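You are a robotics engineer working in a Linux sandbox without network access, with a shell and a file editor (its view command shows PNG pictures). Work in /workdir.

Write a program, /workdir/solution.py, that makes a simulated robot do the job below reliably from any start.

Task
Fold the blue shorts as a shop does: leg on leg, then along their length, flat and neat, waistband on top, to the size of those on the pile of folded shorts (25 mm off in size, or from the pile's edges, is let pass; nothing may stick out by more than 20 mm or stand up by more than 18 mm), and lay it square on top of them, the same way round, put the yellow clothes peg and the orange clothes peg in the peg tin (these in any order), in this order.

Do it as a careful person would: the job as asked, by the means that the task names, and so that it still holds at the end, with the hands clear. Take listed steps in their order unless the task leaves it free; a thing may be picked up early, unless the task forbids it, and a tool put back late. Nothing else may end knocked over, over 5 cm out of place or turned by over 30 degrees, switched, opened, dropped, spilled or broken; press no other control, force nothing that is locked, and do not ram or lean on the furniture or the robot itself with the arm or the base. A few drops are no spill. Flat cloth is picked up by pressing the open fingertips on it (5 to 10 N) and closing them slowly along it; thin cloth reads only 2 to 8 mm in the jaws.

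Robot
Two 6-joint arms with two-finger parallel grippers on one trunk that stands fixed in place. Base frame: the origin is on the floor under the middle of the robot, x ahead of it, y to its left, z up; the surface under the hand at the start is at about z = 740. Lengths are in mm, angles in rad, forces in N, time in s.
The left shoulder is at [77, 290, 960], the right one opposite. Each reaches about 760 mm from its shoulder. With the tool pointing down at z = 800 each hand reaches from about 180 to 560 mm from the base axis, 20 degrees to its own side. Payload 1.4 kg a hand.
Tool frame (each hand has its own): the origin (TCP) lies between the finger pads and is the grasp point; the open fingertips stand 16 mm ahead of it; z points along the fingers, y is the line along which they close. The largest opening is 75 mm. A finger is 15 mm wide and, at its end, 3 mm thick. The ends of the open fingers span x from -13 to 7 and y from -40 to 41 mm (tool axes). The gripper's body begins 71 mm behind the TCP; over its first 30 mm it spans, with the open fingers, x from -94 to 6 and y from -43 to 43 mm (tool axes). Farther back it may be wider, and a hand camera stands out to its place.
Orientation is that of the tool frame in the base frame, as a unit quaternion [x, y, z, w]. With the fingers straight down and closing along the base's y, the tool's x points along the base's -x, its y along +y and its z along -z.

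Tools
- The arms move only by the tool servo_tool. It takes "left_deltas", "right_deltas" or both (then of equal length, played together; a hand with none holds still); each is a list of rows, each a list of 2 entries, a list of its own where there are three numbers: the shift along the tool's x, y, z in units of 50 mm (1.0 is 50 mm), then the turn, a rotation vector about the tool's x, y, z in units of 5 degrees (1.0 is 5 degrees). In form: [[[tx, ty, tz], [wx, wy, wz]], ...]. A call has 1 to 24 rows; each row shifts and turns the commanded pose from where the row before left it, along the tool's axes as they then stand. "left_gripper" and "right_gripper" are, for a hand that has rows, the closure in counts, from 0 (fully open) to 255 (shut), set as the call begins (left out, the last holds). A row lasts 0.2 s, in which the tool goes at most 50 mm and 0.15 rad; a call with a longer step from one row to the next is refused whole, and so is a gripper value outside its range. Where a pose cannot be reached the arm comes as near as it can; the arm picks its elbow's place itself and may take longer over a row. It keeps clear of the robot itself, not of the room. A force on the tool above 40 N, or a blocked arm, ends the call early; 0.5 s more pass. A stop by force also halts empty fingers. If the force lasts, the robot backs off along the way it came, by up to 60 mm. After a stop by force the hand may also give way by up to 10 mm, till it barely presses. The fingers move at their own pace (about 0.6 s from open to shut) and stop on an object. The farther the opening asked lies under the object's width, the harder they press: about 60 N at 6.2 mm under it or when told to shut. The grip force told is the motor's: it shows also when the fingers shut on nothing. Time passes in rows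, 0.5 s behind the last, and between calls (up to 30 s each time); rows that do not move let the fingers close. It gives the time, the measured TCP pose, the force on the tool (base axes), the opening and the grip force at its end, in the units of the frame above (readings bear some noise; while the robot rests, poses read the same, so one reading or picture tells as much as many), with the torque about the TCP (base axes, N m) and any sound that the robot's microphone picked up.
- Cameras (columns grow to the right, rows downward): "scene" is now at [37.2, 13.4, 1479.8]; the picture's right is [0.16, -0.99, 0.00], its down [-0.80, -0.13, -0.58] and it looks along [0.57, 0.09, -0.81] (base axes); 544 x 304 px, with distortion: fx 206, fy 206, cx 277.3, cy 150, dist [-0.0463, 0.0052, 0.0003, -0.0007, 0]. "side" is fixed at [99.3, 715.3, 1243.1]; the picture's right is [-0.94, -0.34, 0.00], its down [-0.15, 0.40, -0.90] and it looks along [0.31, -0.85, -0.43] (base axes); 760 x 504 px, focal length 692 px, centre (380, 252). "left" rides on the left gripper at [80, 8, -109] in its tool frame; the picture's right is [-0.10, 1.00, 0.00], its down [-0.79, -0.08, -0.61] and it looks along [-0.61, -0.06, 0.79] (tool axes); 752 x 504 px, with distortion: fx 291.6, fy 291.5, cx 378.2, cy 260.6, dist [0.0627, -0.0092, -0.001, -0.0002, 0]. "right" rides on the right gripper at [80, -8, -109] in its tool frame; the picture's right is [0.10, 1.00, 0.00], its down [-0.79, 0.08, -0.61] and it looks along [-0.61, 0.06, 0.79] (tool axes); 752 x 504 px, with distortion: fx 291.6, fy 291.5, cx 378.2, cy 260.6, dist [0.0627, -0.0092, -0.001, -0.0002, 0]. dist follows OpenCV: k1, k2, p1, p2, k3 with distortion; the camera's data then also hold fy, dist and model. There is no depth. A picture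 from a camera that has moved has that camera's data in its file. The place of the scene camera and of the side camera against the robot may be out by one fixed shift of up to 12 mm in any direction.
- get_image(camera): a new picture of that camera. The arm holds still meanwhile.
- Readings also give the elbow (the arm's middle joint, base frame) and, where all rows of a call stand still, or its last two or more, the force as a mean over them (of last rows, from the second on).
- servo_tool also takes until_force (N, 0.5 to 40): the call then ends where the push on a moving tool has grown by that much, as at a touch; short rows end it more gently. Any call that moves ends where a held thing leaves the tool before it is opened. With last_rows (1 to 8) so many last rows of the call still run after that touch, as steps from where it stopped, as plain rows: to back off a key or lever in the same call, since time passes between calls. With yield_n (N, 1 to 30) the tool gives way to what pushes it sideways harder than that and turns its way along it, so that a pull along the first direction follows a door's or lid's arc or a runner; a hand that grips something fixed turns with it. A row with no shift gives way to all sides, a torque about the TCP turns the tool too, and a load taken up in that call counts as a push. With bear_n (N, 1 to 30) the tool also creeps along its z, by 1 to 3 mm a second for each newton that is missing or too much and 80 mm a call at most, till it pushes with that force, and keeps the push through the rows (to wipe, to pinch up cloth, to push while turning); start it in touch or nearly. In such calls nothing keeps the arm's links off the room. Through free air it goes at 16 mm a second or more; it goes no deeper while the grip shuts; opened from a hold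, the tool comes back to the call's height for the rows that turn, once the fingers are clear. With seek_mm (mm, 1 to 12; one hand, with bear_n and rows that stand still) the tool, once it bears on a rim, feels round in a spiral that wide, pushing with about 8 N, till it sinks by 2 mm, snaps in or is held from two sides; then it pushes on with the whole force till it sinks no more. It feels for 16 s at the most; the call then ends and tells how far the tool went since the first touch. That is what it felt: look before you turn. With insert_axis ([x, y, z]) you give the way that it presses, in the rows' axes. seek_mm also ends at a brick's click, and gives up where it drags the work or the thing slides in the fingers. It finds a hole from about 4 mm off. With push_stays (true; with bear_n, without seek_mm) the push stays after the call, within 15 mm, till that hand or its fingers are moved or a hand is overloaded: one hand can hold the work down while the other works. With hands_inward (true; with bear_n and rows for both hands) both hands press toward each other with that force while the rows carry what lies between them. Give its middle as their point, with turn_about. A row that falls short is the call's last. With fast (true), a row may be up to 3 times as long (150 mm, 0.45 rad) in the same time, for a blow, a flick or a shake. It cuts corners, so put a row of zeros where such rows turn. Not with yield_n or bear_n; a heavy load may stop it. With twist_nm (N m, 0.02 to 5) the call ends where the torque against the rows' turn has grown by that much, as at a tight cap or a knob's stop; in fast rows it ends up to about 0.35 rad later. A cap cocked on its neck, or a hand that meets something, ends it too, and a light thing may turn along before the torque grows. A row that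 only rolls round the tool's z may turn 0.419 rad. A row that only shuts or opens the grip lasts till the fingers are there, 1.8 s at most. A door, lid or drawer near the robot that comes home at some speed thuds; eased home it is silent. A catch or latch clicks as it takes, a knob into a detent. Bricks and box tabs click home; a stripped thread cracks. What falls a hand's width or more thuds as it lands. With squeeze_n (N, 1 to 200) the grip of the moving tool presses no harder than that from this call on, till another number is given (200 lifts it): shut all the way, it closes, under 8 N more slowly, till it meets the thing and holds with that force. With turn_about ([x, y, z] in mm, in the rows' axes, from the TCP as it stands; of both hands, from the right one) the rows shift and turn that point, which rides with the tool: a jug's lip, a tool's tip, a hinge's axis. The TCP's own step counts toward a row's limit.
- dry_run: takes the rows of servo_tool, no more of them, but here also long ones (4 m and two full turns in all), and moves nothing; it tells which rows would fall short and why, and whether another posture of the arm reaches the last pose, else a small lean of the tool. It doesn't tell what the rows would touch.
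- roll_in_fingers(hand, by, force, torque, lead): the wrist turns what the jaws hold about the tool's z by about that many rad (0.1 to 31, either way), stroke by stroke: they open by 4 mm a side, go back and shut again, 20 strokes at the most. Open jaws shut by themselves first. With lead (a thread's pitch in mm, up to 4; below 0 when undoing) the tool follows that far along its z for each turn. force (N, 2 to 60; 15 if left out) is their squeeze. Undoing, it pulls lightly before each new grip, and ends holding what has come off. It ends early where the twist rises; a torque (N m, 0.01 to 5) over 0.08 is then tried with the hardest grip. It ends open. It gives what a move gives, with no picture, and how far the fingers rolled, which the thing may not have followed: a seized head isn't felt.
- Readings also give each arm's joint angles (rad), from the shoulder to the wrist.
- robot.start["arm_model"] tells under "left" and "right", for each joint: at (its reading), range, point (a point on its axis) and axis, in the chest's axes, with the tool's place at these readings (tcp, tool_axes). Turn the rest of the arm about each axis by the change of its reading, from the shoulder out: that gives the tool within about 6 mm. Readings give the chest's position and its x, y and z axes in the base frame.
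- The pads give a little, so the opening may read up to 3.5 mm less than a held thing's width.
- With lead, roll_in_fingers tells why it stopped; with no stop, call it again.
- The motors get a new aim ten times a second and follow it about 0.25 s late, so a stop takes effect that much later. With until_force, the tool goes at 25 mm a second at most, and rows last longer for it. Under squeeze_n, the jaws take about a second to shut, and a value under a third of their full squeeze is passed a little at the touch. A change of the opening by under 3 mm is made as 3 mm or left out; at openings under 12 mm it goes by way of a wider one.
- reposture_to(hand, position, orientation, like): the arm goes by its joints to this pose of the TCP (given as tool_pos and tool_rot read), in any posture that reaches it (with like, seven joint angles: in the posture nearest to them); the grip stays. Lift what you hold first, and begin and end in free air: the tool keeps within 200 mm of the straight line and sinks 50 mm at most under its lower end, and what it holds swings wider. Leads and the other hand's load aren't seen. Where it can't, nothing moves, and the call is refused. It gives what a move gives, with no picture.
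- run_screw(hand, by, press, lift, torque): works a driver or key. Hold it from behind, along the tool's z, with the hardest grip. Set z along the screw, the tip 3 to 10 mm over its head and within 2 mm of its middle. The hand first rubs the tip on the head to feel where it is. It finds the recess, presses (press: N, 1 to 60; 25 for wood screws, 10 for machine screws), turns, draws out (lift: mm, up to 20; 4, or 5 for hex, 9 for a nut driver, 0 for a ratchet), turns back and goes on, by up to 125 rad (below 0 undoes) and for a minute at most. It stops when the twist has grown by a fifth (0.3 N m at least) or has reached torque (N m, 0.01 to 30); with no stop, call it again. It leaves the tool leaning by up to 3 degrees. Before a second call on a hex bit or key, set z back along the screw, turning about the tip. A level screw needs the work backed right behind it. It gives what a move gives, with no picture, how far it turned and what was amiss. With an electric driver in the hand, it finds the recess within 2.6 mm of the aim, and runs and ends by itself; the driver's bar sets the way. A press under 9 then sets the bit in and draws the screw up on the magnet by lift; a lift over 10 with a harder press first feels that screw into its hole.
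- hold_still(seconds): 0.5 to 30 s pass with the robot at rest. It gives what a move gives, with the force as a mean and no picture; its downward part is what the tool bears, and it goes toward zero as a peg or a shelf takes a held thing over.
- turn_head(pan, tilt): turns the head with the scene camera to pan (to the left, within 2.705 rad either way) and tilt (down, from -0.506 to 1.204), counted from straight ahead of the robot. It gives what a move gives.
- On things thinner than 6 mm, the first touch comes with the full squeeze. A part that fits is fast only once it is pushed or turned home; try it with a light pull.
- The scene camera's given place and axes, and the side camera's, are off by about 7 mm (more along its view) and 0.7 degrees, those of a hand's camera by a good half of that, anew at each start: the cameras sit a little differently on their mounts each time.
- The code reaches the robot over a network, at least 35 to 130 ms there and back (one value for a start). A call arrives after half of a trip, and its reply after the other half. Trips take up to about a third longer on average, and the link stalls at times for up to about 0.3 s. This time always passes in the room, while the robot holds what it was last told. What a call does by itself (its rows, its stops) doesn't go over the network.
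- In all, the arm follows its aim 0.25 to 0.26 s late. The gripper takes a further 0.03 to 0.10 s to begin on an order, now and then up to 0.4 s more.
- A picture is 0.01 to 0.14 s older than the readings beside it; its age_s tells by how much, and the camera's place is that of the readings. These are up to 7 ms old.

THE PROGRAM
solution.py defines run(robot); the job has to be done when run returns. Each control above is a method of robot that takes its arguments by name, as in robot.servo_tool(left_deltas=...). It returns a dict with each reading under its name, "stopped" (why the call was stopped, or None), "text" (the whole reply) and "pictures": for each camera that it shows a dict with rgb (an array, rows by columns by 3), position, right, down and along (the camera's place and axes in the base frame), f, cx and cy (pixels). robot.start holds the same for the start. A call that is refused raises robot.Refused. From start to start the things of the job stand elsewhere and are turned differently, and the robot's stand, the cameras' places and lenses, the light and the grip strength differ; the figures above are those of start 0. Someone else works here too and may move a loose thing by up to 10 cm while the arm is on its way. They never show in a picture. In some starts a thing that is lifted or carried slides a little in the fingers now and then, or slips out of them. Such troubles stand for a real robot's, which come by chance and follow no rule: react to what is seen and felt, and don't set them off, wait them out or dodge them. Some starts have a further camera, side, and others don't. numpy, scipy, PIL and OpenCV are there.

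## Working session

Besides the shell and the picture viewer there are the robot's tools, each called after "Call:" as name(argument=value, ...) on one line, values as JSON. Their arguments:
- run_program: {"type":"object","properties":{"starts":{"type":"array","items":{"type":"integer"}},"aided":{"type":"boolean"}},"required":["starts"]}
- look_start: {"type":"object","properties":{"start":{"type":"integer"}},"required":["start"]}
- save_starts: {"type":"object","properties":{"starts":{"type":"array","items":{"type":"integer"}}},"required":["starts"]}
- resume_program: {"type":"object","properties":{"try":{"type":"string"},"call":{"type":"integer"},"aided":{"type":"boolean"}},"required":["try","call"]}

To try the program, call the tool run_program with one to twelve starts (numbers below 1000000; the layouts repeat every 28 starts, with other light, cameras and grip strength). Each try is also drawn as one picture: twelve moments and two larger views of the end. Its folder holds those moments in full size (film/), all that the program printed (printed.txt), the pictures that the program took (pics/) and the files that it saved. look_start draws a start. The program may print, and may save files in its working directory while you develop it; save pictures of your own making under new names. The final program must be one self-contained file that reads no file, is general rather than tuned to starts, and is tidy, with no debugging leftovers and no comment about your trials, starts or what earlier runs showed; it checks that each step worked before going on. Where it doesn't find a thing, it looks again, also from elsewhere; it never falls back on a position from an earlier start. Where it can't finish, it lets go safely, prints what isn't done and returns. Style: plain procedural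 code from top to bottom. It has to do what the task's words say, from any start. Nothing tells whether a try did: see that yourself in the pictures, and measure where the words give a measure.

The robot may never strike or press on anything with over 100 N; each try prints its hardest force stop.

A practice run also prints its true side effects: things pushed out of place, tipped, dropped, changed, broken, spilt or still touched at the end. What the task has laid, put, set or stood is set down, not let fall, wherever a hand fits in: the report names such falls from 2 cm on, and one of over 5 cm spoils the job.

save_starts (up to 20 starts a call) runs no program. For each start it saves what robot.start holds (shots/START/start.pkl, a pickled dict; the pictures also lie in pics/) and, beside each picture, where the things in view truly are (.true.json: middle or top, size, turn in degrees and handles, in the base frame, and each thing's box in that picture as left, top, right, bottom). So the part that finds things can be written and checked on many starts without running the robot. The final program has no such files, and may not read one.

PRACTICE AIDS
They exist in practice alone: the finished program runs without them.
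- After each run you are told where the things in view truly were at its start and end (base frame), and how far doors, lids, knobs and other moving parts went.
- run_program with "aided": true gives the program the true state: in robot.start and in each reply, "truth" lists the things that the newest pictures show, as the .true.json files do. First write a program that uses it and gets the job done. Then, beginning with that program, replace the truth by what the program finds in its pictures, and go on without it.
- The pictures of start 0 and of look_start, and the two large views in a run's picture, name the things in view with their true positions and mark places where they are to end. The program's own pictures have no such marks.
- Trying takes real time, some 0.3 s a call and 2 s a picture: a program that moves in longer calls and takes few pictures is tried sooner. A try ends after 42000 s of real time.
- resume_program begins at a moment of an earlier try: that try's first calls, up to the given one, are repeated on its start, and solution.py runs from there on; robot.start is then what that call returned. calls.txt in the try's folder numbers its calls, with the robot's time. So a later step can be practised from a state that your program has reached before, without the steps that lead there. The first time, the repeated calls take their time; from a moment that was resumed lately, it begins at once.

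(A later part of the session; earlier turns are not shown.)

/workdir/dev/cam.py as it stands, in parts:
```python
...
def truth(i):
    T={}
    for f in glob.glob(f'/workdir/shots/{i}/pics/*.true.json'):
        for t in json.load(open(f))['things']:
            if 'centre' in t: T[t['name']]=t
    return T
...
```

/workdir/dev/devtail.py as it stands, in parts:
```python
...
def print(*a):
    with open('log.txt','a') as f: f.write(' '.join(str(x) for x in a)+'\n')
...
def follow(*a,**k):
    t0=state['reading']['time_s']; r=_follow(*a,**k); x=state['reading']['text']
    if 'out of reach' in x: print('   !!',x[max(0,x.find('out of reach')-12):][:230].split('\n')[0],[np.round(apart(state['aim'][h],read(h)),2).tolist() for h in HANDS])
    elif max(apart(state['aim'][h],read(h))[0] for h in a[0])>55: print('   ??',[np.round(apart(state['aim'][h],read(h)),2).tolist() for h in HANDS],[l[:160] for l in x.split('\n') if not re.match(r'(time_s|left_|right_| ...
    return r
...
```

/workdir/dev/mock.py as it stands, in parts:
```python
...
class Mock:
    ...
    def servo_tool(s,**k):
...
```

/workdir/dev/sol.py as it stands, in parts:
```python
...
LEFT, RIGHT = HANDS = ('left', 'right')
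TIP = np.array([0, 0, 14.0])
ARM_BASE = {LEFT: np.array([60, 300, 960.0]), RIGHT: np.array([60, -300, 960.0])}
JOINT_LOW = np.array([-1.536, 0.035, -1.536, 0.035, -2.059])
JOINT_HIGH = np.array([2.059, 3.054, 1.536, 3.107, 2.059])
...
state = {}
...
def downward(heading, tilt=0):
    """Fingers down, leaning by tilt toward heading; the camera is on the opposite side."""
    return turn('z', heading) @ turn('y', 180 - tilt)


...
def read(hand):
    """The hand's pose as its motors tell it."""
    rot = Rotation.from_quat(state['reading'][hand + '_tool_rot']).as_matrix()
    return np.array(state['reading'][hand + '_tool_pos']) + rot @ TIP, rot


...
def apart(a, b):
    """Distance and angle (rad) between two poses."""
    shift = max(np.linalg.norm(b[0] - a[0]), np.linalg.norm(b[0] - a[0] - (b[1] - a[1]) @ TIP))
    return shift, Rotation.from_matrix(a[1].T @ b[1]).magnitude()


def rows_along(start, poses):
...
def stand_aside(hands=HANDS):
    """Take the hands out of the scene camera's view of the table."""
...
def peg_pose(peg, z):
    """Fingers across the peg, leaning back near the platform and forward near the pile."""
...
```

View /workdir/view/a.png

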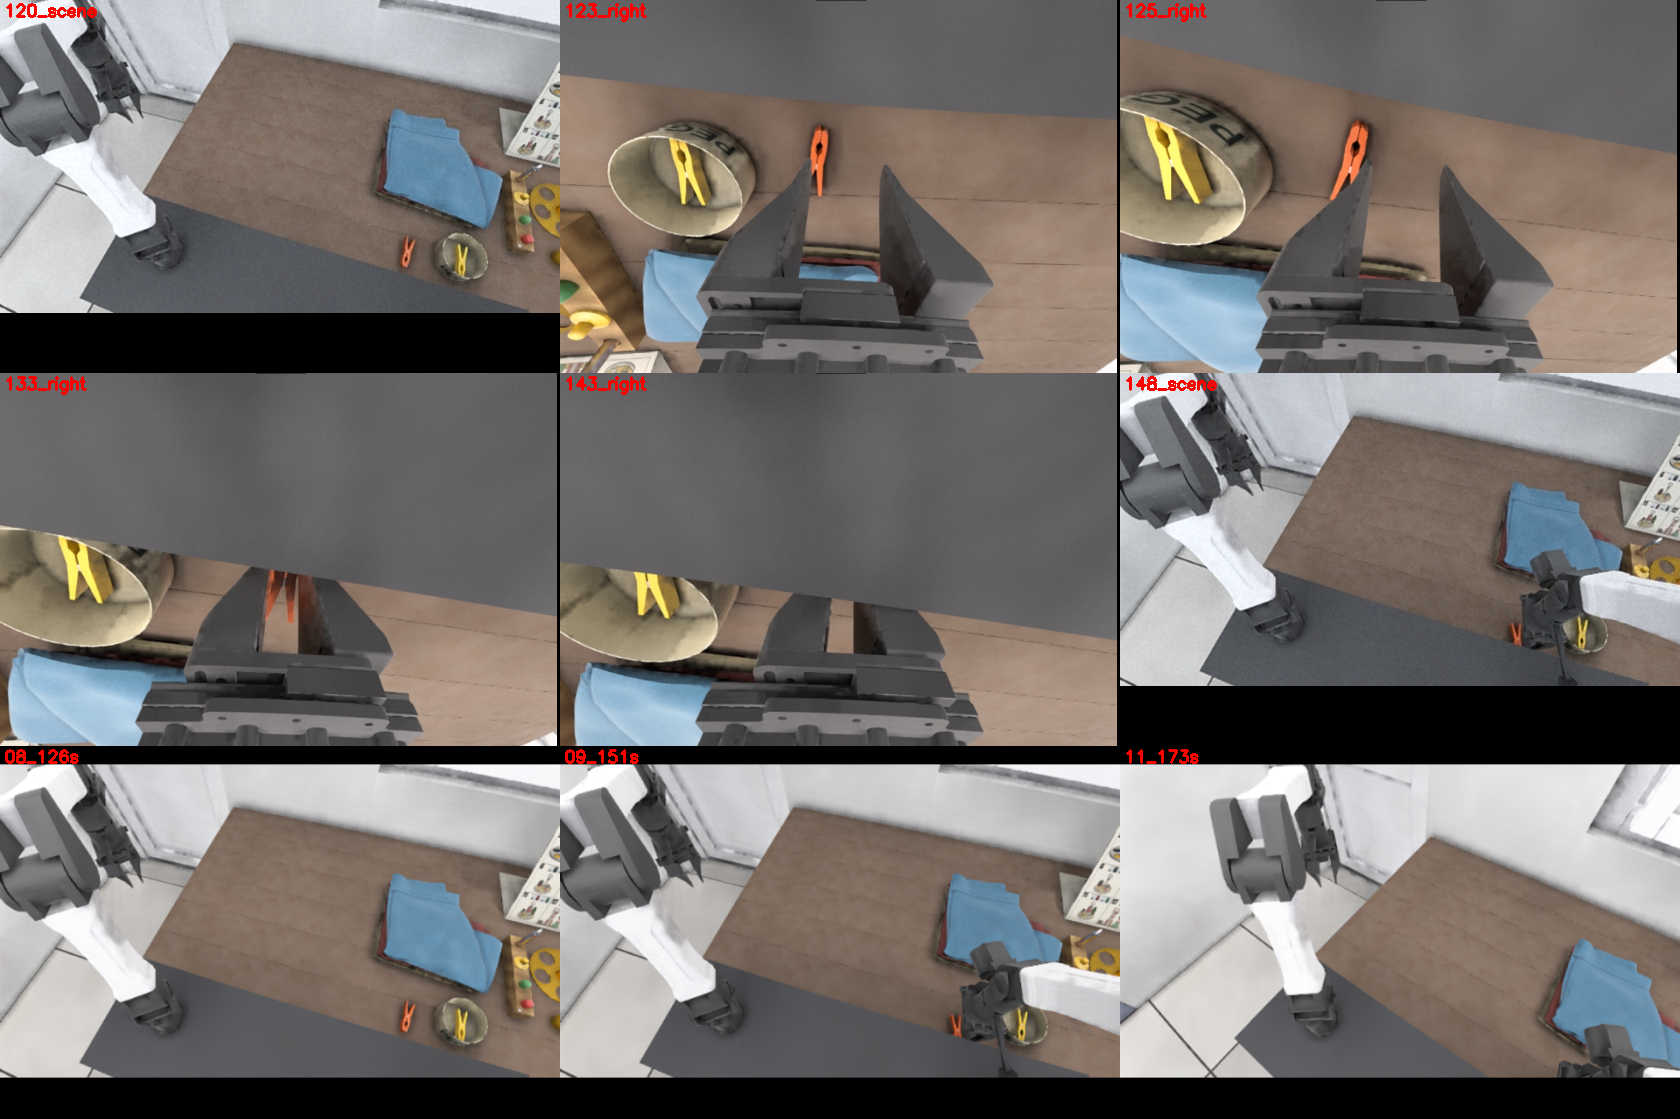

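```bash
cd /workdir/dev; cat > t5.py <<'E'
import numpy as np, sol as S, cam
from sol import *
def joints(hand,pose):
    tip, rot = pose
    wrist = tip - 180.3 * rot[:, 2] - 44.1 * rot[:, 0] - ARM_BASE[hand]
    out = np.array([*wrist[:2], 0]) / np.hypot(*wrist[:2])
    pitch = (np.arctan2(rot[:, 2] @ out, rot[2, 2]) + np.pi / 2) % (2 * np.pi) - np.pi / 2
    r, z = wrist @ out - 20 - 74 * np.sin(pitch), wrist[2] - 74 * np.cos(pitch)
    upper, lower = 264, 252.2
    bend = np.arccos((r * r + z * z - upper ** 2 - lower ** 2) / (2 * upper * lower))
    shoulder = np.arctan2(r, z) - np.arctan2(lower * np.sin(bend), upper + lower * np.cos(bend))
    elbow = bend + np.arctan2(60, 245)
    swivel = np.arccos(np.clip(np.cross(out, rot[:, 2])[2], -1, 1))
    across = np.cos(pitch) * out - [0, 0, np.sin(pitch)]
    roll = np.arctan2(rot[:, 0] @ np.cross(rot[:, 2], across), rot[:, 0] @ across)
    return np.round([shoulder, elbow, pitch - shoulder - elbow, swivel, roll],2), round(np.hypot(r,z))
if __name__=='__main__':
    print(JOINT_LOW,JOINT_HIGH)
    for L in range(28):
        T=cam.truth(L)
        for n in ('yellow clothes peg','orange clothes peg'):
            t=T.get(n)
            if t is None: print(L,n,None); continue
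            peg=np.array([*t['centre'][:2],t.get('yaw',0)])
            tip,rot=peg_pose(peg,800)
            print(L,n[:3],peg.round(),'head %.0f'%np.degrees(np.arctan2(-rot[1,0],-rot[0,0])),'tilt %.0f'%np.degrees(np.arccos(-rot[2,2])),*joints(RIGHT,(tip,rot)),'| tin',np.round(T['peg tin']['centre'][:2]) if n[0]=='y' and 'peg tin' in T else '')
E
python t5.py
```

```text
[-1.536  0.035 -1.536  0.035 -2.059] [2.059 3.054 1.536 3.107 2.059]
0 yel [325. -98. -11.] head -11 tilt 12 [0.36 2.08 0.57 1.73 0.85] 313 | tin [ 324. -249.]
0 ora [ 333. -160.    8.] head 8 tilt 12 [0.25 2.23 0.46 1.64 0.34] 281 | tin 
1 yel [370. -46. -35.] head -35 tilt 12 [0.61 1.68 0.8  1.77 1.31] 387 | tin [ 327. -240.]
1 ora [ 353. -119.   -5.] head -5 tilt 12 [0.39 2.04 0.55 1.7  0.65] 320 | tin 
2 yel [286. -30.  -8.] head -8 tilt 6 [0.6  1.76 0.85 1.49 0.9 ] 375 | tin [ 351. -243.]
2 ora [ 262. -114. -134.] head 46 tilt 6 [ 0.43  2.03  0.79  1.58 -0.05] 322 | tin 
3 yel [ 245. -189.   70.] head 70 tilt 6 [ 0.21  2.34  0.68  1.63 -0.56] 257 | tin [ 403. -329.]
3 ora [ 386. -197.    7.] head 7 tilt 12 [0.36 2.08 0.49 1.61 0.18] 313 | tin 
4 yel [ 272. -158.    1.] head 1 tilt 6 [0.34 2.16 0.73 1.52 0.48] 297 | tin [ 261. -343.]
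4 ora [ 240. -222.   -7.] head -7 tilt 6 [0.16 2.41 0.67 1.53 0.43] 242 | tin 
5 yel [318. -84.  16.] head 16 tilt 6 [0.61 1.74 0.89 1.53 0.37] 378 | tin [ 367. -267.]
5 ora [ 300. -142.   10.] head 10 tilt 6 [0.45 1.99 0.8  1.53 0.35] 331 | tin 
6 yel [ 296. -163.   95.] head -85 tilt 6 [0.19 2.37 0.56 1.47 1.84] 250 | tin [ 358. -329.]
6 ora [ 389. -164.   31.] head 31 tilt 12 [ 0.41  2.01  0.51  1.54 -0.15] 327 | tin 
7 yel [ 345. -135. -162.] head 18 tilt 12 [0.32 2.13 0.48 1.62 0.21] 302 | tin [ 363. -318.]
7 ora [ 349. -202.  -13.] head -13 tilt 12 [0.26 2.23 0.48 1.68 0.56] 282 | tin 
8 yel [ 211. -161.    6.] head 6 tilt 6 [0.18 2.38 0.67 1.52 0.52] 248 | tin [ 229. -360.]
8 ora [ 258. -270.    8.] head 8 tilt 6 [0.19 2.36 0.69 1.57 0.01] 252 | tin 
9 yel [ 256. -135.  -13.] head -13 tilt 6 [0.31 2.2  0.7  1.5  0.79] 287 | tin [ 344. -357.]
9 ora [ 363. -168.   34.] head 34 tilt 12 [ 0.33  2.13  0.48  1.53 -0.18] 302 | tin 
10 yel [ 377. -183.    7.] head 7 tilt 12 [0.35 2.1  0.49 1.62 0.23] 310 | tin [ 443. -288.]
10 ora [ 320. -256.    3.] head 3 tilt 6 [0.39 2.09 0.77 1.56 0.1 ] 312 | tin 
11 yel [ 382. -192.  -15.] head -15 tilt 12 [0.37 2.07 0.53 1.69 0.59] 315 | tin [ 405. -388.]
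11 ora [ 402. -269.   25.] head 25 tilt 12 [ 0.37  2.07  0.51  1.5  -0.35] 316 | tin 
12 yel [ 371. -149.   10.] head 10 tilt 12 [0.38 2.06 0.51 1.63 0.28] 317 | tin [ 377. -335.]
12 ora [ 354. -221.   -1.] head -1 tilt 12 [0.25 2.24 0.45 1.63 0.28] 279 | tin 
13 yel [308. -74.  -1.] head -1 tilt 6 [0.57 1.79 0.86 1.51 0.67] 369 | tin [ 340. -263.]
13 ora [ 308. -130.    4.] head 4 tilt 6 [0.49 1.94 0.81 1.52 0.46] 341 | tin 
14 yel [344. -61.   2.] head 2 tilt 12 [0.47 1.91 0.59 1.7  0.67] 346 | tin [ 363. -247.]
14 ora [ 351. -130.    9.] head 9 tilt 12 [0.35 2.09 0.5  1.65 0.37] 310 | tin 
15 yel [ 283. -146.   12.] head 12 tilt 6 [0.4  2.07 0.77 1.54 0.34] 315 | tin [ 262. -349.]
15 ora [ 248. -207.   -1.] head -1 tilt 6 [0.21 2.35 0.69 1.53 0.39] 256 | tin 
16 yel [ 346. -133.   -8.] head -8 tilt 12 [0.34 2.1  0.53 1.7  0.68] 308 | tin [ 423. -335.]
16 ora [ 451. -217.   26.] head 26 tilt 12 [ 0.55  1.79  0.6   1.52 -0.25] 369 | tin 
17 yel [ 293. -154.   13.] head 13 tilt 6 [0.42 2.04 0.78 1.54 0.28] 320 | tin [ 338. -357.]
17 ora [ 361. -244.  -18.] head -18 tilt 12 [0.26 2.23 0.48 1.67 0.5 ] 282 | tin 
18 yel [ 399. -128.   13.] head 13 tilt 12 [0.49 1.89 0.56 1.62 0.24] 350 | tin [ 381. -323.]
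18 ora [ 285. -215.   -9.] head -9 tilt 6 [0.3  2.22 0.72 1.53 0.43] 284 | tin 
19 yel [347. -91.  -3.] head -3 tilt 12 [0.42 1.99 0.57 1.7  0.69] 331 | tin [ 404. -246.]
19 ora [ 337. -153.  -22.] head -22 tilt 12 [0.3  2.17 0.54 1.73 0.88] 295 | tin 
20 yel [321. -96.   6.] head 6 tilt 12 [0.34 2.11 0.51 1.68 0.56] 307 | tin [ 335. -281.]
20 ora [ 406. -152.   -1.] head -1 tilt 12 [0.48 1.9  0.57 1.66 0.42] 348 | tin 
21 yel [ 351. -143.   14.] head 14 tilt 12 [0.33 2.13 0.48 1.62 0.25] 303 | tin [ 353. -331.]
21 ora [ 392. -205.  -17.] head -17 tilt 12 [0.39 2.04 0.54 1.69 0.58] 320 | tin 
22 yel [ 304. -153.    7.] head 7 tilt 6 [0.44 2.   0.79 1.53 0.36] 328 | tin [ 329. -354.]
22 ora [ 344. -215.   18.] head 18 tilt 12 [ 0.22  2.28  0.43  1.57 -0.02] 270 | tin 
23 yel [313. -75.  -7.] head -7 tilt 6 [0.57 1.79 0.85 1.5  0.75] 368 | tin [ 247. -277.]
23 ora [ 245. -159.  -74.] head -74 tilt 6 [0.06 2.51 0.55 1.47 1.74] 217 | tin 
24 yel [353.  -9.   8.] head 8 tilt 12 [0.61 1.69 0.68 1.7  0.65] 386 | tin [ 398. -229.]
24 ora [ 346. -113.  -15.] head -15 tilt 12 [0.39 2.04 0.58 1.73 0.85] 321 | tin 
25 yel [426. -88.  -3.] head -3 tilt 12 [0.64 1.64 0.69 1.69 0.58] 395 | tin [ 365. -240.]
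25 ora [291. -36.   1.] head 1 tilt 6 [0.62 1.72 0.88 1.5  0.74] 381 | tin 
26 yel [ 354. -192.   18.] head 18 tilt 12 [0.27 2.21 0.45 1.58 0.04] 286 | tin [ 383. -371.]
26 ora [ 316. -262. -164.] head 16 tilt 6 [ 0.38  2.11  0.76  1.58 -0.11] 307 | tin 
27 yel [ 326. -130.   -4.] head -4 tilt 12 [0.29 2.18 0.51 1.7  0.65] 293 | tin [ 334. -337.]
27 ora [ 331. -222.   -4.] head -4 tilt 12 [0.17 2.34 0.44 1.64 0.35] 258 | tin 
```

```bash
cd /workdir/runs; grep -rh "out of reach" --include=*.txt . | sed 's/[0-9.-]\+/N/g' | cut -c1-330 | sort | uniq -c | sort -rn | head -30; echo; grep -rh "commanded" --include=*.txt . | sed 's/[0-9.-]\+/N/g' | cut -c1-300 | sort | uniq -c | sort -rn | head -20; for r in 017 018 019 020 021 022; do for d in ${r}_start*; do n=$(grep -c '??' $d/log.txt); m=$(grep -c '!!' $d/log.txt); [ "$n$m" != "00" ] && echo -n "$d:$n/$m "; done; done
```

```text
     22    !! ['left hand out of reach, approached as far as the arm can: row N (row N: the arm would meet the other arm; short by N mm and N rad)']
      8    !! left hand out of reach, approached as far as the arm can: row N (row N: the arm can't take that pose from this posture; short by N mm and N rad)
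      5    !! left hand out of reach, approached as far as the arm can: row N (row N: the arm is stretched; short by N mm and N rad)
      3    !! right hand out of reach, approached as far as the arm can: row N (row N: joint N at its end (N is at the shoulder); short by N mm and N rad)
      1    !! right hand out of reach, approached as far as the arm can: row N (row N: the arm can't take that pose from this posture; short by N mm and N rad)

     20 Stopped: stopped in row N (left hand): the arm was blocked; the commanded pose is now the measured one
     11    STOP stopped in row N (left hand): the held thing left the tool; the commanded pose is now the measured one
      5 Stopped: stopped in row N (right hand): the force on the tool passed its limit at N N (the readings are from after the stop); the commanded pose is now the measured one
      2 Stopped: stopped in row N (left hand): the force on the tool passed its limit at N N (the readings are from after the stop); the commanded pose is now the measured one
      2    STOP stopped in row N (right hand): the held thing left the tool; the commanded pose is now the measured one
      1 close t=N real=N STOP=stopped in row N (left hand): the held thing left the tool; the commanded pose is now the measured one | l tip=[N N N ] d=[N  N N ] F=[N, N, N] w=N gf=N
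      1 arc t=N real=N STOP=stopped in row N (left hand): the held thing left the tool; the commanded pose is now the measured one | l tip=[N N N] d=[  N N N] F=[N, N, N] w=N gf=N
      1 arc t=N real=N STOP=stopped in row N (left hand): the force on the tool passed its limit at N N (the readings are from after the stop); the commanded pose is now the measured one | l tip=[N N N] d=[ N N  N] F=[N, N, N] w=N gf=N
      1 Stopped: stopped in row N (right hand): the held thing left the tool; the commanded pose is now the measured one
      1    STOP stopped in row N (right hand): the force on the tool passed its limit at N N (the readings are from after the stop); the commanded pose is now the measured one
      1    STOP stopped in row N (right hand): the arm was blocked; the commanded pose is now the measured one
017_start142:2/0 017_start143:4/0 017_start146:1/0 017_start148:3/2 017_start149:0/6 017_start150:2/0 017_start151:4/0 017_start155:12/18 017_start156:4/0 017_start166:2/0 019_start366:1/2 019_start367:1/2 019_start368:13/0 019_start369:0/1 019_start374:0/1 019_start375:1/3 020_start395:0/1 020_start403:0/2 021_start395:0/2 021_start398:0/1 021_start403:0/4 022_start422:0/1 022_start424:8/24 022_start430:0/3 022_start431:3/1 022_start436:6/1 022_start445:0/1 
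```

```bash
cd /workdir/dev; cat > e18.py <<'E'

def run(robot):
    state.update({'robot': robot, 'reading': robot.start, 'head': None,
                  'camera error': {camera: np.zeros(3) for camera in ('scene', *HANDS)},
                  'hand error': {hand: (np.zeros(3), np.eye(3)) for hand in HANDS}})
    state['aim'] = {hand: read(hand) for hand in HANDS}
    def raw(tag,goal,step=45,fast=False):
        p,r=state['aim'][RIGHT]; q,s=goal; d,a=apart((p,r),goal); n=int(max(d/step,a/(0.3 if fast else 0.14)))+1
        R=Slerp([0,n],Rotation.from_matrix([r,s])); P=[(p+(q-p)*k/n,R(k).as_matrix()) for k in range(1,n+1)]
        x=state['reading']=robot.servo_tool(right_deltas=rows_along((p,r),P),**({'fast':True} if fast else {})); state['aim'][RIGHT]=goal
        rep(tag)
    def rep(tag):
        x=state['reading']; goal=state['aim'][RIGHT]
        print(tag,'t=%.1f'%x['time_s'],read(RIGHT)[0].round(),(read(RIGHT)[0]-goal[0]).round(),'%.2f'%apart(goal,read(RIGHT))[1],x['stopped'],[l for l in x['text'].split('\n') if not re.match(r'(time_s|left_|right_|chest|head|left joints|right joints)',l)])
    def sync():
        q,s=home
        state['reading']=robot.reposture_to(hand='right',position=(q-s@TIP).tolist(),orientation=Rotation.from_matrix(s).as_quat().tolist()); state['aim'][RIGHT]=home; rep('sync')
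        raw('still',home)
    try:
        stand_aside([LEFT])
        home=(np.array([400,-300,950.]),downward(0)); raw('home',home)
        for dx in (400,210,180):
            raw('far%d'%dx,(home[0]+[dx,0,0],home[1])); raw('still',state['aim'][RIGHT]); raw('back',home); sync()
        raw('roll',(home[0],downward(-140))); raw('back',home); sync()
        raw('roll',(home[0],downward(-122))); raw('back',home); sync()
        raw('near',(np.array([130,-300,950.]),downward(0))); raw('back',home); sync()
        for k in range(2):
            raw('tin',(np.array([266,-350,890.]),downward(0,-6)))
            raw('aside',(np.array([220, -520, 1000.0]), downward(20, 10)),100,True); raw('still',state['aim'][RIGHT]); raw('still',state['aim'][RIGHT])
            raw('peg',(np.array([255,-225,880.]),downward(-9,-6)),100,True); raw('still',state['aim'][RIGHT])
    except Exception: print(traceback.format_exc())
E
python - <<'E'
s=open('/workdir/dev/devtail.py').read()
s=s.replace("""x[max(0,x.find('out of reach')-12):][:230].split('\\n')[0]""","""[l[:200] for l in x.split('\\n') if 'out of reach' in l]""")
open('/workdir/dev/devtail.py','w').write(s)
E
grep -n "'   !!'" devtail.py; cat sol.py devtail.py e18.py > ../solution.py
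```

```text
46:    if 'out of reach' in x: print('   !!',[l[:200] for l in x.split('\n') if 'out of reach' in l],[np.round(apart(state['aim'][h],read(h)),2).tolist() for h in HANDS])
```

Call:
run_program(starts=[424], aided=true)

```text
start 424: the program ran to its end; ended at 57 s after 41 calls; force stops 0; side effects: none; picture: runs/023_start424/film.png
truly, at the start (base frame, mm): blue shorts middle [453.0, 210.0, 743.0], its own corners (two of the hem, then the upper outer ends) [[215.0, -107.0, 746.0], [215.0, 527.0, 746.0], [695.0, 408.0, 747.0], [694.0, 15.0, 750.0]], the middle of its top edge [695.0, 210.0, 743.0], 100% lying open; yellow clothes peg middle [272.0, -158.0, 748.0], turned 1.0 degrees; peg tin top [261.0, -343.0, 744.0], turned -100.0 degrees; orange clothes peg middle [240.0, -222.0, 748.0], turned -7.0 degrees; folded red shorts middle [507.0, -280.0, 764.0], turned -92.0 degrees; peg tin middle [261.0, -343.0, 765.0], turned -100.0 degrees; folded beige shorts middle [501.0, -274.0, 748.0], turned -94.0 degrees; green stopper middle [395.0, -495.0, 785.0], turned -90.0 degrees; red stopper middle [343.0, -495.0, 785.0], turned -90.0 degrees; mustard lid middle [456.0, -495.0, 774.0], turned -90.0 degrees; cruet post middle [515.0, -495.0, 806.0], turned -90.0 degrees; mustard pot middle [335.0, -605.0, 762.0], turned -90.0 degrees; gallery plate middle [475.0, -632.0, 748.0], turned -90.0 degrees
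truly, at the end (base frame, mm): blue shorts middle [453.0, 210.0, 743.0], its own corners (two of the hem, then the upper outer ends) [[215.0, -107.0, 746.0], [215.0, 527.0, 746.0], [695.0, 408.0, 747.0], [694.0, 15.0, 750.0]], the middle of its top edge [695.0, 210.0, 743.0], 100% lying open; yellow clothes peg middle [272.0, -158.0, 748.0], turned 1.0 degrees; peg tin top [261.0, -343.0, 744.0], turned -100.0 degrees; orange clothes peg middle [240.0, -222.0, 748.0], turned -7.0 degrees; peg tin middle [261.0, -343.0, 765.0], turned -100.0 degrees; folded red shorts middle [507.0, -280.0, 764.0], turned -92.0 degrees; folded beige shorts middle [501.0, -274.0, 748.0], turned -94.0 degrees; red stopper middle [343.0, -495.0, 785.0], turned -90.0 degrees; green stopper middle [395.0, -495.0, 785.0], turned -90.0 degrees; mustard lid middle [456.0, -495.0, 774.0], turned -90.0 degrees; cruet post middle [515.0, -495.0, 806.0], turned -90.0 degrees; mustard pot middle [335.0, -605.0, 762.0], turned -90.0 degrees
```

```bash
cd /workdir; cut -c1-330 runs/023_start424/log.txt
```

```text
home t=2.4 [ 403. -295.  952.] [3. 5. 2.] 0.04 None []
far400 t=3.5 [ 469. -296.  950.] [-331.    4.   -0.] 0.03 None ['right hand out of reach, approached as far as the arm can: row 2 (row 2: joint 4 at its end (1 is at the shoulder); short by 24.0 mm and 0.0 rad)']
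still t=4.3 [ 464. -296.  952.] [-336.    4.    2.] 0.02 None []
back t=6.5 [ 157. -299.  950.] [-243.    1.   -0.] 0.03 None ["right hand out of reach, approached as far as the arm can: row 8 (row 8: the arm would meet the robot's body; short by 41.0 mm and 0.0 rad)"]
sync t=7.9 [ 395. -298.  948.] [-5.  2. -2.] 0.01 None []
still t=8.7 [ 397. -298.  949.] [-3.  2. -1.] 0.01 None []
far210 t=9.7 [ 468. -297.  950.] [-142.    3.   -0.] 0.04 None ['right hand out of reach, approached as far as the arm can: row 2 (row 2: joint 4 at its end (1 is at the shoulder); short by 20.0 mm and 0.0 rad)']
still t=10.6 [ 463. -297.  952.] [-147.    3.    2.] 0.02 None []
back t=12.2 [ 257. -298.  955.] [-143.    2.    5.] 0.01 None []
sync t=13.4 [ 400. -298.  948.] [-0.  2. -2.] 0.02 None []
still t=14.2 [ 398. -298.  950.] [-2.  2. -0.] 0.02 None []
far180 t=15.2 [ 469. -298.  951.] [-111.    2.    1.] 0.04 None ['right hand out of reach, approached as far as the arm can: row 2 (row 2: joint 4 at its end (1 is at the shoulder); short by 8.0 mm and 0.0 rad)']
still t=16.0 [ 463. -298.  953.] [-117.    2.    3.] 0.02 None []
back t=17.6 [ 282. -298.  951.] [-118.    2.    1.] 0.02 None []
sync t=18.8 [ 402. -298.  949.] [ 2.  2. -1.] 0.03 None []
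still t=19.6 [ 398. -298.  950.] [-2.  2.  0.] 0.01 None []
roll t=23.6 [ 400. -300.  947.] [ 0.  0. -3.] 0.29 None ['right hand out of reach, approached as far as the arm can: row 17 (row 17: joint 6 at its end (1 is at the shoulder); short by 1.0 mm and 0.14 rad)']
back t=27.8 [ 398. -300.  951.] [-2.  0.  1.] 0.23 None []
sync t=28.7 [ 398. -300.  952.] [-2.  0.  2.] 0.05 None []
still t=29.6 [ 398. -298.  952.] [-2.  2.  2.] 0.02 None []
roll t=33.4 [ 398. -299.  947.] [-2.  1. -3.] 0.05 None []
back t=37.2 [ 398. -299.  951.] [-2.  1.  1.] 0.05 None []
sync t=38.0 [ 398. -300.  952.] [-2.  0.  2.] 0.02 None []
still t=38.8 [ 398. -300.  952.] [-2.  0.  2.] 0.02 None []
near t=40.8 [ 149. -298.  954.] [19.  2.  4.] 0.04 None ["right hand out of reach, approached as far as the arm can: row 7 (row 7: the arm would meet the robot's body; short by 11.0 mm and 0.0 rad)"]
back t=42.8 [ 414. -298.  949.] [14.  2. -1.] 0.03 None []
sync t=43.7 [ 403. -298.  945.] [ 3.  2. -5.] 0.01 None []
still t=44.5 [ 402. -298.  945.] [ 2.  2. -5.] 0.01 None []
tin t=45.9 [ 260. -346.  890.] [-6.  4. -0.] 0.04 None []
aside t=47.1 [ 217. -530. 1001.] [ -3. -10.   1.] 0.11 None []
still t=47.9 [ 215. -522.  998.] [-5. -2. -2.] 0.02 None []
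still t=48.7 [ 215. -522.  998.] [-5. -2. -2.] 0.02 None []
peg t=50.1 [ 246. -231.  884.] [-9. -6.  4.] 0.11 None []
still t=51.0 [ 250. -225.  883.] [-5. -0.  3.] 0.01 None []
tin t=52.2 [ 264. -345.  889.] [-2.  5. -1.] 0.06 None []
aside t=53.4 [ 220. -528. 1004.] [-0. -8.  4.] 0.11 None []
still t=54.2 [ 217. -521. 1002.] [-3. -1.  2.] 0.02 None []
still t=55.0 [ 217. -520. 1002.] [-3. -0.  2.] 0.02 None []
peg t=56.4 [ 251. -232.  882.] [-4. -7.  2.] 0.10 None []
still t=57.2 [ 255. -226.  881.] [-0. -1.  1.] 0.01 None []
```

```bash
cd /workdir/dev; cat > ws.py <<'E'
import sys,re,glob,ast
for d in sorted(sum([glob.glob(f'/workdir/runs/{a}_start*') for a in sys.argv[1:]],[])):
    try: t=open(d+'/log.txt').read()
    except: continue
    i=t.find('\nhalved'); t2=t[i:]
    if i<0 or 'hang' not in t2: continue
    s=int(d.split('start')[1]); o=f'{d[-12:-9]} {s} L{s%28:<2d}'
    for l in t2.split('\n'):
        if l.startswith(('pinch','hang','sag')):
            o+=' '+l[0]+'/'.join(a+b for a,b in re.findall(r'\| (.) .*?w=(\S+)',l)).replace('l','').replace('/r','/')
        if l.startswith('Laid'): break
    r=re.findall(r'REP top (\S+) (\[.*\])',t2)
    if r: o+=' | n=%d top %s '%(len(r)-1,r[-1][0][:3])+' '.join(f'{a},{b}' for a,b,c in ast.literal_eval(r[-1][1]))
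    print(o)
E
python ws.py 015 016 017 018 019 020 021 022
```

```text
/01 16 L16 p8.6/8.6 h8.0/7.7 s7.4/8.0 s7.0/5.1 | n=4 top 821 120,-267 84,-248 243,-199 257,-195 260,-9
s/0 2 L2  p7.5/5.8 h7.1/5.8 s6.8/4.8 s6.5/4.8 | n=2 top 801 191,-321 161,-298 290,-206 305,-193 290,-14
/01 24 L24 p8.1/3.9 pr6.7 h7.6/6.4 s7.3/6.2 s7.3/5.9 | n=4 top 803 217,-312 186,-306 292,-196 306,-181 291,-2
/01 31 L3  p8.1/7.1 h7.6/6.9 s7.4/6.4 s6.9/6.2 | n=1 top 825 179,-306 144,-296 275,-192 297,-173 270,-1
/01 32 L4  p7.9/10.1 h7.9/8.6 s7.6/8.3 s7.6/8.3 | n=1 top 806 220,-318 210,-296 290,-207 300,-198 297,-14
015 336 L0  p9.9/6.8 h9.6/6.5 s9.1/6.0 s8.8/4.7 | n=1 top 809 179,-322 145,-288 297,-186 305,-188 281,1
/01 36 L8  p7.8/6.7 h7.1/6.2 s6.9/6.2 s6.9/6.0 | n=2 top 805 217,-314 200,-302 290,-171 295,-182 283,10
/01 38 L10 p7.4/7.0 h7.0/6.6 s6.6/6.2 s6.2/6.2 | n=4 top 818 69,-311 29,-299 73,-198 65,-206 146,-53
/01 39 L11 p7.6/8.2 h7.6/7.6 s7.3/5.0 s7.3/5.0 | n=4 top 816 25,-234 34,-230 182,-166 108,-127 201,-8
/01 48 L20 p7.3/7.8 h7.0/7.3 s7.0/7.0 s6.5/6.8 | n=4 top 834 182,-318 151,-282 209,-191 189,-207 183,-28
/01 53 L25 p8.2/7.4 h7.2/6.2 s6.6/6.0 s6.2/5.2 | n=2 top 806 195,-331 155,-308 293,-195 303,-187 282,-6
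/01 54 L26 p7.9/6.4 h7.2/6.1 s7.0/5.9 s6.1/5.8 | n=4 top 820 158,-306 124,-290 263,-178 278,-155 249,17
016 122 L10 p7.9/5.1 h6.5/3.4 s6.5/3.3 s6.1/3.1 s6.3/3.1 s6.0/3.0 s6.1/3.0 s5.8/2.9 s6.0/2.9 s5.7/2.9 s5.7/2.9 | n=2 top 828 110,-27 96,-271 286,-188 184,69 287,-6
016 123 L11 p6.6/7.2 h6.2/6.7 s5.1/6.7 s5.1/6.6 s5.0/6.6 s4.8/4.6 s4.6/4.6 s4.6/4.5 s4.5/4.5 s4.3/4.3 s4.3/4.3 | n=2 top 818 150,-316 90,-287 266,-217 284,-205 276,-28
/01 34 L6  p6.6/6.1 h6.1/5.8 s5.8/5.8
/01 44 L16 p6.2/6.4 h6.0/6.2 s6.0/6.0 s5.8/5.6 s5.6/5.6 s5.6/5.6 s5.0/5.6 s4.8/5.2 s4.4/5.2 s4.2/4.8 s4.2/4.8 | n=2 top 804 180,-317 155,-270 286,-194 298,-205 288,-13
/01 45 L17 p7.9/6.8 h7.5/6.4 s7.0/5.3 s6.8/4.8 s6.6/4.8 s6.6/4.4 s6.6/4.4 s6.4/4.2 s6.4/4.0 s6.2/3.7 s6.2/3.7 | n=2 top 803 206,-304 144,-276 271,-206 284,-191 277,-13
/01 59 L3  p6.5/5.7 h6.0/5.5 s5.7/5.5 s5.7/5.2 s5.5/4.9 s5.2/4.7 s5.2/4.4 s4.9/4.2 s4.9/3.6 s4.7/3.4 s4.7/3.4 | n=2 top 805 181,-329 166,-297 293,-201 288,-190 287,-13
/01 66 L10 p6.4/8.0 h6.4/7.2 s6.4/7.2 s6.0/6.8 s6.0/6.8 s5.2/6.4 s5.2/6.4 s5.2/6.4 s5.2/6.4 s4.8/6.4 s4.8/6.4 | n=2 top 800 139,-274 100,-253 269,-157 282,-154 257,25
/01 67 L11 p8.4/6.6 h7.7/6.4 s7.5/6.2
/01 76 L20 p7.0/6.6 h6.6/6.4 s6.5/6.2 s6.2/5.4 s6.2/5.3 s6.0/5.2 s5.3/5.2 s5.0/5.2 s5.0/5.0 s4.8/5.0 s4.8/5.0 | n=2 top 807 180,-331 171,-320 270,-220 285,-210 289,-31
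/01 82 L26 p5.4/6.7 h5.4/6.4 s5.4/6.1 s4.8/5.8 s4.8/5.8 s4.5/5.8 s4.5/5.4 s4.5/5.4 s4.5/5.1 s4.5/4.5 s4.5/4.5 | n=2 top 802 171,-304 110,-281 286,-198 294,-208 298,-26
/01 94 L10 p7.8/6.5 h4.8/6.0 s4.8/5.5
/01 95 L11 p6.5/7.8 h6.3/7.3 s5.2/7.1
017 142 L2  p5.9/7.4 h5.5/7.0 s5.5/6.7 s5.2/6.3 | n=1 top 801 171,-311 166,-304 283,-184 301,-161 279,7
017 143 L3  p7.7/7.1 h7.3/6.4 s7.0/6.3 s6.9/6.2 | n=1 top 813 186,-326 173,-241 260,-201 283,-215 279,-33
017 144 L4  p5.8/6.4 h5.8/6.1 s5.8/5.1 s5.8/5.1 | n=1 top 804 186,-301 163,-285 275,-194 288,-196 283,-6
017 146 L6  p7.2/6.2 h7.0/6.0 s6.7/6.0 s6.7/5.5 | n=1 top 805 194,-303 153,-271 277,-179 291,-179 276,9
017 148 L8  p6.8/8.1 h6.5/6.8 s6.5/6.5 s6.2/6.5 | n=1 top 804 193,-327 176,-277 256,-192 275,-209 267,-16
017 149 L9  p7.2/5.3 pr6.5 h6.5/6.1 s6.5/6.1 s6.5/6.1 | n=2 top 802 156,-323 128,-304 287,-180 291,-192 283,-3
017 150 L10 p7.9/6.6 h6.4/6.2 s6.2/5.9 s4.8/5.7 | n=1 top 801 174,-304 127,-259 294,-191 305,-198 305,-9
017 151 L11 p6.4/6.7 h6.1/4.5 s5.8/3.8 s5.4/3.5 | n=1 top 805 165,-325 126,-278 281,-189 303,-189 285,-3
017 155 L15 p6.2/8.5 h5.8/8.0 s5.8/7.8 s5.6/7.7 | n=1 top 795 144,-326 118,-321 284,-196 283,-223 287,-31
017 156 L16 p6.8/10.2 h6.5/8.7 s6.2/8.4 s5.3/8.7 | n=1 top 803 195,-312 148,-271 268,-200 286,-199 285,-14
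017 163 L23 p6.5/6.3 h6.1/6.1 s4.4/5.9 s4.2/5.5 | n=1 top 823 191,-325 175,-243 277,-184 293,-214 287,-20
017 166 L26 p6.9/8.1 h6.5/7.1 s6.2/6.5 s5.1/6.3 | n=1 top 801 172,-329 165,-286 283,-189 296,-201 291,-9
022 421 L1  p6.5/8.5 h5.3/5.2 s5.1/5.0 s5.0/4.9 | n=1 top 802 183,-300 185,-299 278,-186 301,-162 274,3
022 422 L2  p6.7/7.2 h6.5/6.2 s6.2/6.2 s6.2/6.0 | n=1 top 805 164,-305 124,-283 280,-209 304,-179 293,-20
022 423 L3  p7.2/8.0 h6.8/7.2 s6.8/6.8 s6.4/6.4 | n=1 top 803 184,-309 176,-324 276,-200 293,-168 273,-6
022 424 L4  p8.6/7.6 h6.7/6.7 s6.5/6.5 s6.3/6.3 | n=1 top 799 145,-334 160,-322 275,-209 300,-166 278,-19
022 426 L6  p10.8/7.8 h9.5/7.2 s8.7/5.1 s8.6/4.9 | n=1 top 802 173,-301 159,-303 268,-204 288,-142 268,-14
022 430 L10 p7.8/6.5 h7.5/6.1 s7.1/5.8 s7.1/5.4 | n=3 top 817 153,-273 142,-288 60,-194 -11,-149 14,-18
022 431 L11 p7.3/7.3 h6.9/6.8 s6.6/6.8 s6.2/6.5 | n=2 top 810 121,-319 100,-313 289,-202 305,-176 293,-17
022 433 L13 p6.6/6.2 h6.2/5.5 s5.5/5.5 s5.5/5.3 | n=1 top 802 178,-309 187,-302 269,-189 292,-158 264,1
022 434 L14 p5.7/8.0 h5.7/6.1 s5.3/6.1 s4.9/6.1 | n=1 top 819 157,-312 151,-296 271,-179 292,-175 280,6
022 436 L16 p6.8/0.0 pr7.4 h6.3/6.7 s6.1/3.8 s4.9/3.6 | n=1 top 810 116,-102 188,-311 265,-177 274,56 259,9
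022 438 L18 p7.1/8.0 h6.3/7.1 s6.1/7.1 s6.1/6.7 | n=1 top 802 167,-328 163,-319 274,-209 291,-186 280,-21
022 445 L25 p6.8/7.3 h6.6/6.8 s6.6/6.8 s6.2/6.6 | n=1 top 802 162,-291 123,-272 271,-194 287,-185 277,-7
```

```bash
cd /workdir/dev; cat > ev.py <<'E'
"""ev.py runs... : the packet's extents in the pile's true frame, from the true points"""
import sys,re,glob,ast,numpy as np
R=[]
for d in sorted(sum([glob.glob(f'/workdir/runs/{a}_start*') for a in sys.argv[1:]],[])):
    try: t=open(d+'/log.txt').read()
    except: continue
    r=re.findall(r'REP top (\S+) (\[.*\])\n +box (\[\[.*?\]\])',t)
    if not r: continue
    s=int(d.split('start')[1]); top=float(r[-1][0]); own=np.array(ast.literal_eval(r[-1][1])); P=np.vstack([own,ast.literal_eval(r[-1][2])])
    e=np.array([P[:,0].min(),P[:,0].max()-278,P[:,1].max(),P[:,1].min()+317]); z=np.array([e[1]-e[0],e[2]-e[3]])
    bad=(abs(e)>25).any() or (abs(z)>25).any() or top>808
    R.append([*e,*z,top]); print(f'{d.split("/")[-1][:3]} {s:4d} L{s%28:<2d} near %4d far %4d left %4d right %4d | len %4d wid %4d | top %d'%(*e,*z,top),'waist2-1 %4d %4d'%tuple(own[2,:2]-own[3,:2]),'hem %4d %4d | %4d %4d'%(*own[0,:2],*own[1,:2]),'n=%d'%(len(r)-1),'BAD' if bad else '')
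print('median',np.median(R,0),'mad',1.48*np.median(abs(R-np.median(R,0)),0).round())
E
python ev.py 017 022; python - <<'E'
import cv2,glob
for s in (434,):
    im=cv2.imread(f'/workdir/runs/022_start{s}/film.png'); print(im.shape)
E
ls ../runs/022_start434/pics | grep png | tr '\n' ' '
```

```text
017  142 L2  near    0 far   23 left   15 right    6 | len   23 wid    9 | top 801 waist2-1  -18  -23 hem  171 -311 |  166 -304 n=1 
017  143 L3  near    1 far    5 left  -14 right   -9 | len    4 wid   -5 | top 813 waist2-1  -23   14 hem  186 -326 |  173 -241 n=1 BAD
017  144 L4  near    4 far   10 left   -6 right   16 | len    6 wid  -22 | top 804 waist2-1  -13    2 hem  186 -301 |  163 -285 n=1 
017  146 L6  near    1 far   13 left    9 right   14 | len   12 wid   -5 | top 805 waist2-1  -14    0 hem  194 -303 |  153 -271 n=1 
017  148 L8  near    0 far   -3 left  -15 right  -10 | len   -3 wid   -5 | top 804 waist2-1  -19   17 hem  193 -327 |  176 -277 n=1 
017  149 L9  near  -13 far   13 left    1 right   -6 | len   26 wid    7 | top 802 waist2-1   -4   12 hem  156 -323 |  128 -304 n=2 BAD
017  150 L10 near   21 far   27 left   -9 right   13 | len    6 wid  -22 | top 801 waist2-1  -11    7 hem  174 -304 |  127 -259 n=1 BAD
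017  151 L11 near   18 far   25 left   -3 right   -8 | len    7 wid    5 | top 805 waist2-1  -22    0 hem  165 -325 |  126 -278 n=1 
017  155 L15 near  -23 far    9 left  -18 right   -9 | len   32 wid   -9 | top 795 waist2-1    1   27 hem  144 -326 |  118 -321 n=1 BAD
017  156 L16 near   -5 far    8 left  -14 right    5 | len   13 wid  -19 | top 803 waist2-1  -18   -1 hem  195 -312 |  148 -271 n=1 
017  163 L23 near   10 far   15 left  -20 right   -8 | len    5 wid  -12 | top 823 waist2-1  -16   30 hem  191 -325 |  175 -243 n=1 BAD
017  166 L26 near    9 far   18 left   -5 right  -12 | len    9 wid    7 | top 801 waist2-1  -13   12 hem  172 -329 |  165 -286 n=1 
022  421 L1  near   -6 far   23 left   12 right   17 | len   29 wid   -5 | top 802 waist2-1  -23  -24 hem  183 -300 |  185 -299 n=1 BAD
022  422 L2  near   -6 far   26 left   -9 right   12 | len   32 wid  -21 | top 805 waist2-1  -24  -30 hem  164 -305 |  124 -283 n=1 BAD
022  423 L3  near   -6 far   15 left    4 right   -7 | len   21 wid   11 | top 803 waist2-1  -17  -32 hem  184 -309 |  176 -324 n=1 
022  424 L4  near   -9 far   22 left   -2 right  -17 | len   31 wid   15 | top 799 waist2-1  -25  -43 hem  145 -334 |  160 -322 n=1 BAD
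022  426 L6  near   -9 far   10 left   13 right   10 | len   19 wid    3 | top 802 waist2-1  -20  -62 hem  173 -301 |  159 -303 n=1 
022  430 L10 near  -11 far -125 left   17 right   29 | len -114 wid  -12 | top 817 waist2-1   71  -45 hem  153 -273 |  142 -288 n=3 BAD
022  431 L11 near   -4 far   27 left   -8 right   -2 | len   31 wid   -6 | top 810 waist2-1  -16  -26 hem  121 -319 |  100 -313 n=2 BAD
022  433 L13 near   -6 far   14 left   11 right    8 | len   20 wid    3 | top 802 waist2-1  -23  -31 hem  178 -309 |  187 -302 n=1 
022  434 L14 near   -2 far   14 left    8 right    5 | len   16 wid    3 | top 819 waist2-1  -21   -4 hem  157 -312 |  151 -296 n=1 BAD
022  436 L16 near   -4 far    0 left  107 right    6 | len    4 wid  101 | top 810 waist2-1   -9 -233 hem  116 -102 |  188 -311 n=1 BAD
022  438 L18 near   -4 far   13 left  -11 right  -11 | len   17 wid    0 | top 802 waist2-1  -17  -23 hem  167 -328 |  163 -319 n=1 
022  445 L25 near   -8 far    9 left   -5 right   26 | len   17 wid  -31 | top 802 waist2-1  -16   -9 hem  162 -291 |  123 -272 n=1 BAD
median [ -4.   13.5  -4.    5.   16.5  -5.  803. ] mad [ 5.92  7.4  14.8  17.76 14.8  13.32  2.96]
(1000, 1280, 3)
000_left.png 000_right.png 000_scene.png 000_side.png 003_scene.png 004_scene.png 005_scene.png 008_left.png 013_left.png 017_left.png 024_left.png 033_left.png 050_left.png 054_scene.png 055_scene.png 058_left.png 059_right.png 063_left.png 064_right.png 072_scene.png 079_scene.png 088_scene.png 089_scene.png 090_scene.png 091_scene.png 094_right.png 096_right.png 106_right.png 115_right.png 118_scene.png 119_scene.png 120_scene.png 123_right.png 125_right.png 135_right.png 143_right.png 
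```

```bash
cd /workdir/dev; grep -n "dry_run" *.py | cut -c1-220 | head; grep -rh -i "dry" ../runs/*/log.txt ../runs/*/printed.txt | cut -c1-300 | head; cat m2.py | head -80; ls ../runs | sed 's/_start.*//' | uniq -c | tr '\n' ' '
```

```text
e1.py:3:    r=robot.dry_run(left_deltas=[[[0,0,0],[0,0,0]],[[-20,0,0],[0,0,0]]]); print(r.keys()); print(r['text'])
e10.py:11:            r=robot.dry_run(right_deltas=rows)
e4.py:8:            r=robot.dry_run(left_deltas=rows_for(S['cmd'][L],[(np.array([x,y,z],float),R) for x in xs]))
mock.py:37:    def dry_run(s,**k): return {'text':''}
"""motion smoke test of sol.py with perception stubbed from the truth"""
import sys,os,numpy as np,cam,mock,clr
np.set_printoptions(precision=0,suppress=True,linewidth=200)
def go(i,path='/workdir/dev/sol.py'):
    S=mock.module(path); T=cam.truth(i); r=mock.Mock(i)
    c=np.array(T['blue shorts']['own_corners'])[:2,:2].mean(0); fl=np.array([max(c[0],215),c[1],0.])
    p=T.get('folded red shorts') or {14:dict(centre=[610,-185],yaw=-88),16:dict(centre=[660,-275],yaw=-88),24:dict(centre=[630,-130],yaw=-88)}[i]; pile=np.array([*S.point((*p['centre'][:2],p['yaw']+90),-139,158,0)[:2],p['yaw']+90])
    peg={k:np.array([*T[k+' clothes peg']['centre'][:2],T[k+' clothes peg']['yaw']]) for k in ('yellow','orange')}
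    tin=np.array(T['peg tin']['centre'][:2])
    ol=np.array(S.LEG_ON_LEG,float); e=np.vstack([np.linspace(a,b,30) for a,b in zip(ol,np.roll(ol,-1,0))])+fl[:2]
    S.look=lambda c:(r.get_image(camera=c),None)[1]
    S.find_flat_shorts=lambda p:(fl,1,None); S.find_halved_shorts=lambda p:(fl,1,e); S.find_pile=lambda p:(pile,1,None)
    S.find_peg=lambda p,c,*a:peg[c]; S.find_tin=lambda p,*a:tin; S.hem_in_view=lambda f:True
    S.align_hand_camera=lambda h:S.look(h); S.locate_hand=lambda h,*a:(S.look(h),True)[1]
    n=[0]
    def mp(p):
        n[0]+=1; return (260 if n[0]==1 else 285,270,0,-190)
    S.measure_waistband=mp; S.blue_over_pile=lambda p:(S.look('scene'),); S.held_peg_middle=lambda *a:4
    S.lies_in_tin=lambda *a:False if sys._getframe(1).f_code.co_name=='put_peg_away' else True
    pp=S.pick_up_peg
    def pick(*a):
        r.held=lambda h:20.; return pp(*a)
    S.pick_up_peg=pick
    out=[]; S.print=lambda *a:out.append(' '.join(map(str,a)))
    S.state['tpile']=pile; S.state['truth']=r.start['truth']; S.run(r); [print(o) for o in out if 'Traceback' in o or os.environ.get('V')]
    print(i,'t',round(r.t),'calls',r.n,'pics',r.np,clr.clearance(r.trace,i),[o for o in out if 'Not' in o]); 
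    for w in r.warn: print('     ',w)
    return r
if __name__=='__main__':
    for i in map(int,sys.argv[1:]): go(i)
      1 003       4 005      10 006      12 007      12 008      12 009      12 010      12 011      12 012      12 013       1 014      12 015      12 016      12 017       1 018      12 019      12 020       6 021      12 022       1 023 
```

```bash
cd /workdir/runs; python - <<'E'
import cv2,numpy as np
ims=[cv2.imread(f'022_start{s}/film.png') for s in (434,431)]
cv2.imwrite('/workdir/view/a.png',np.vstack([im[540:] for im in ims]))
E
```

```text
(no output)
```

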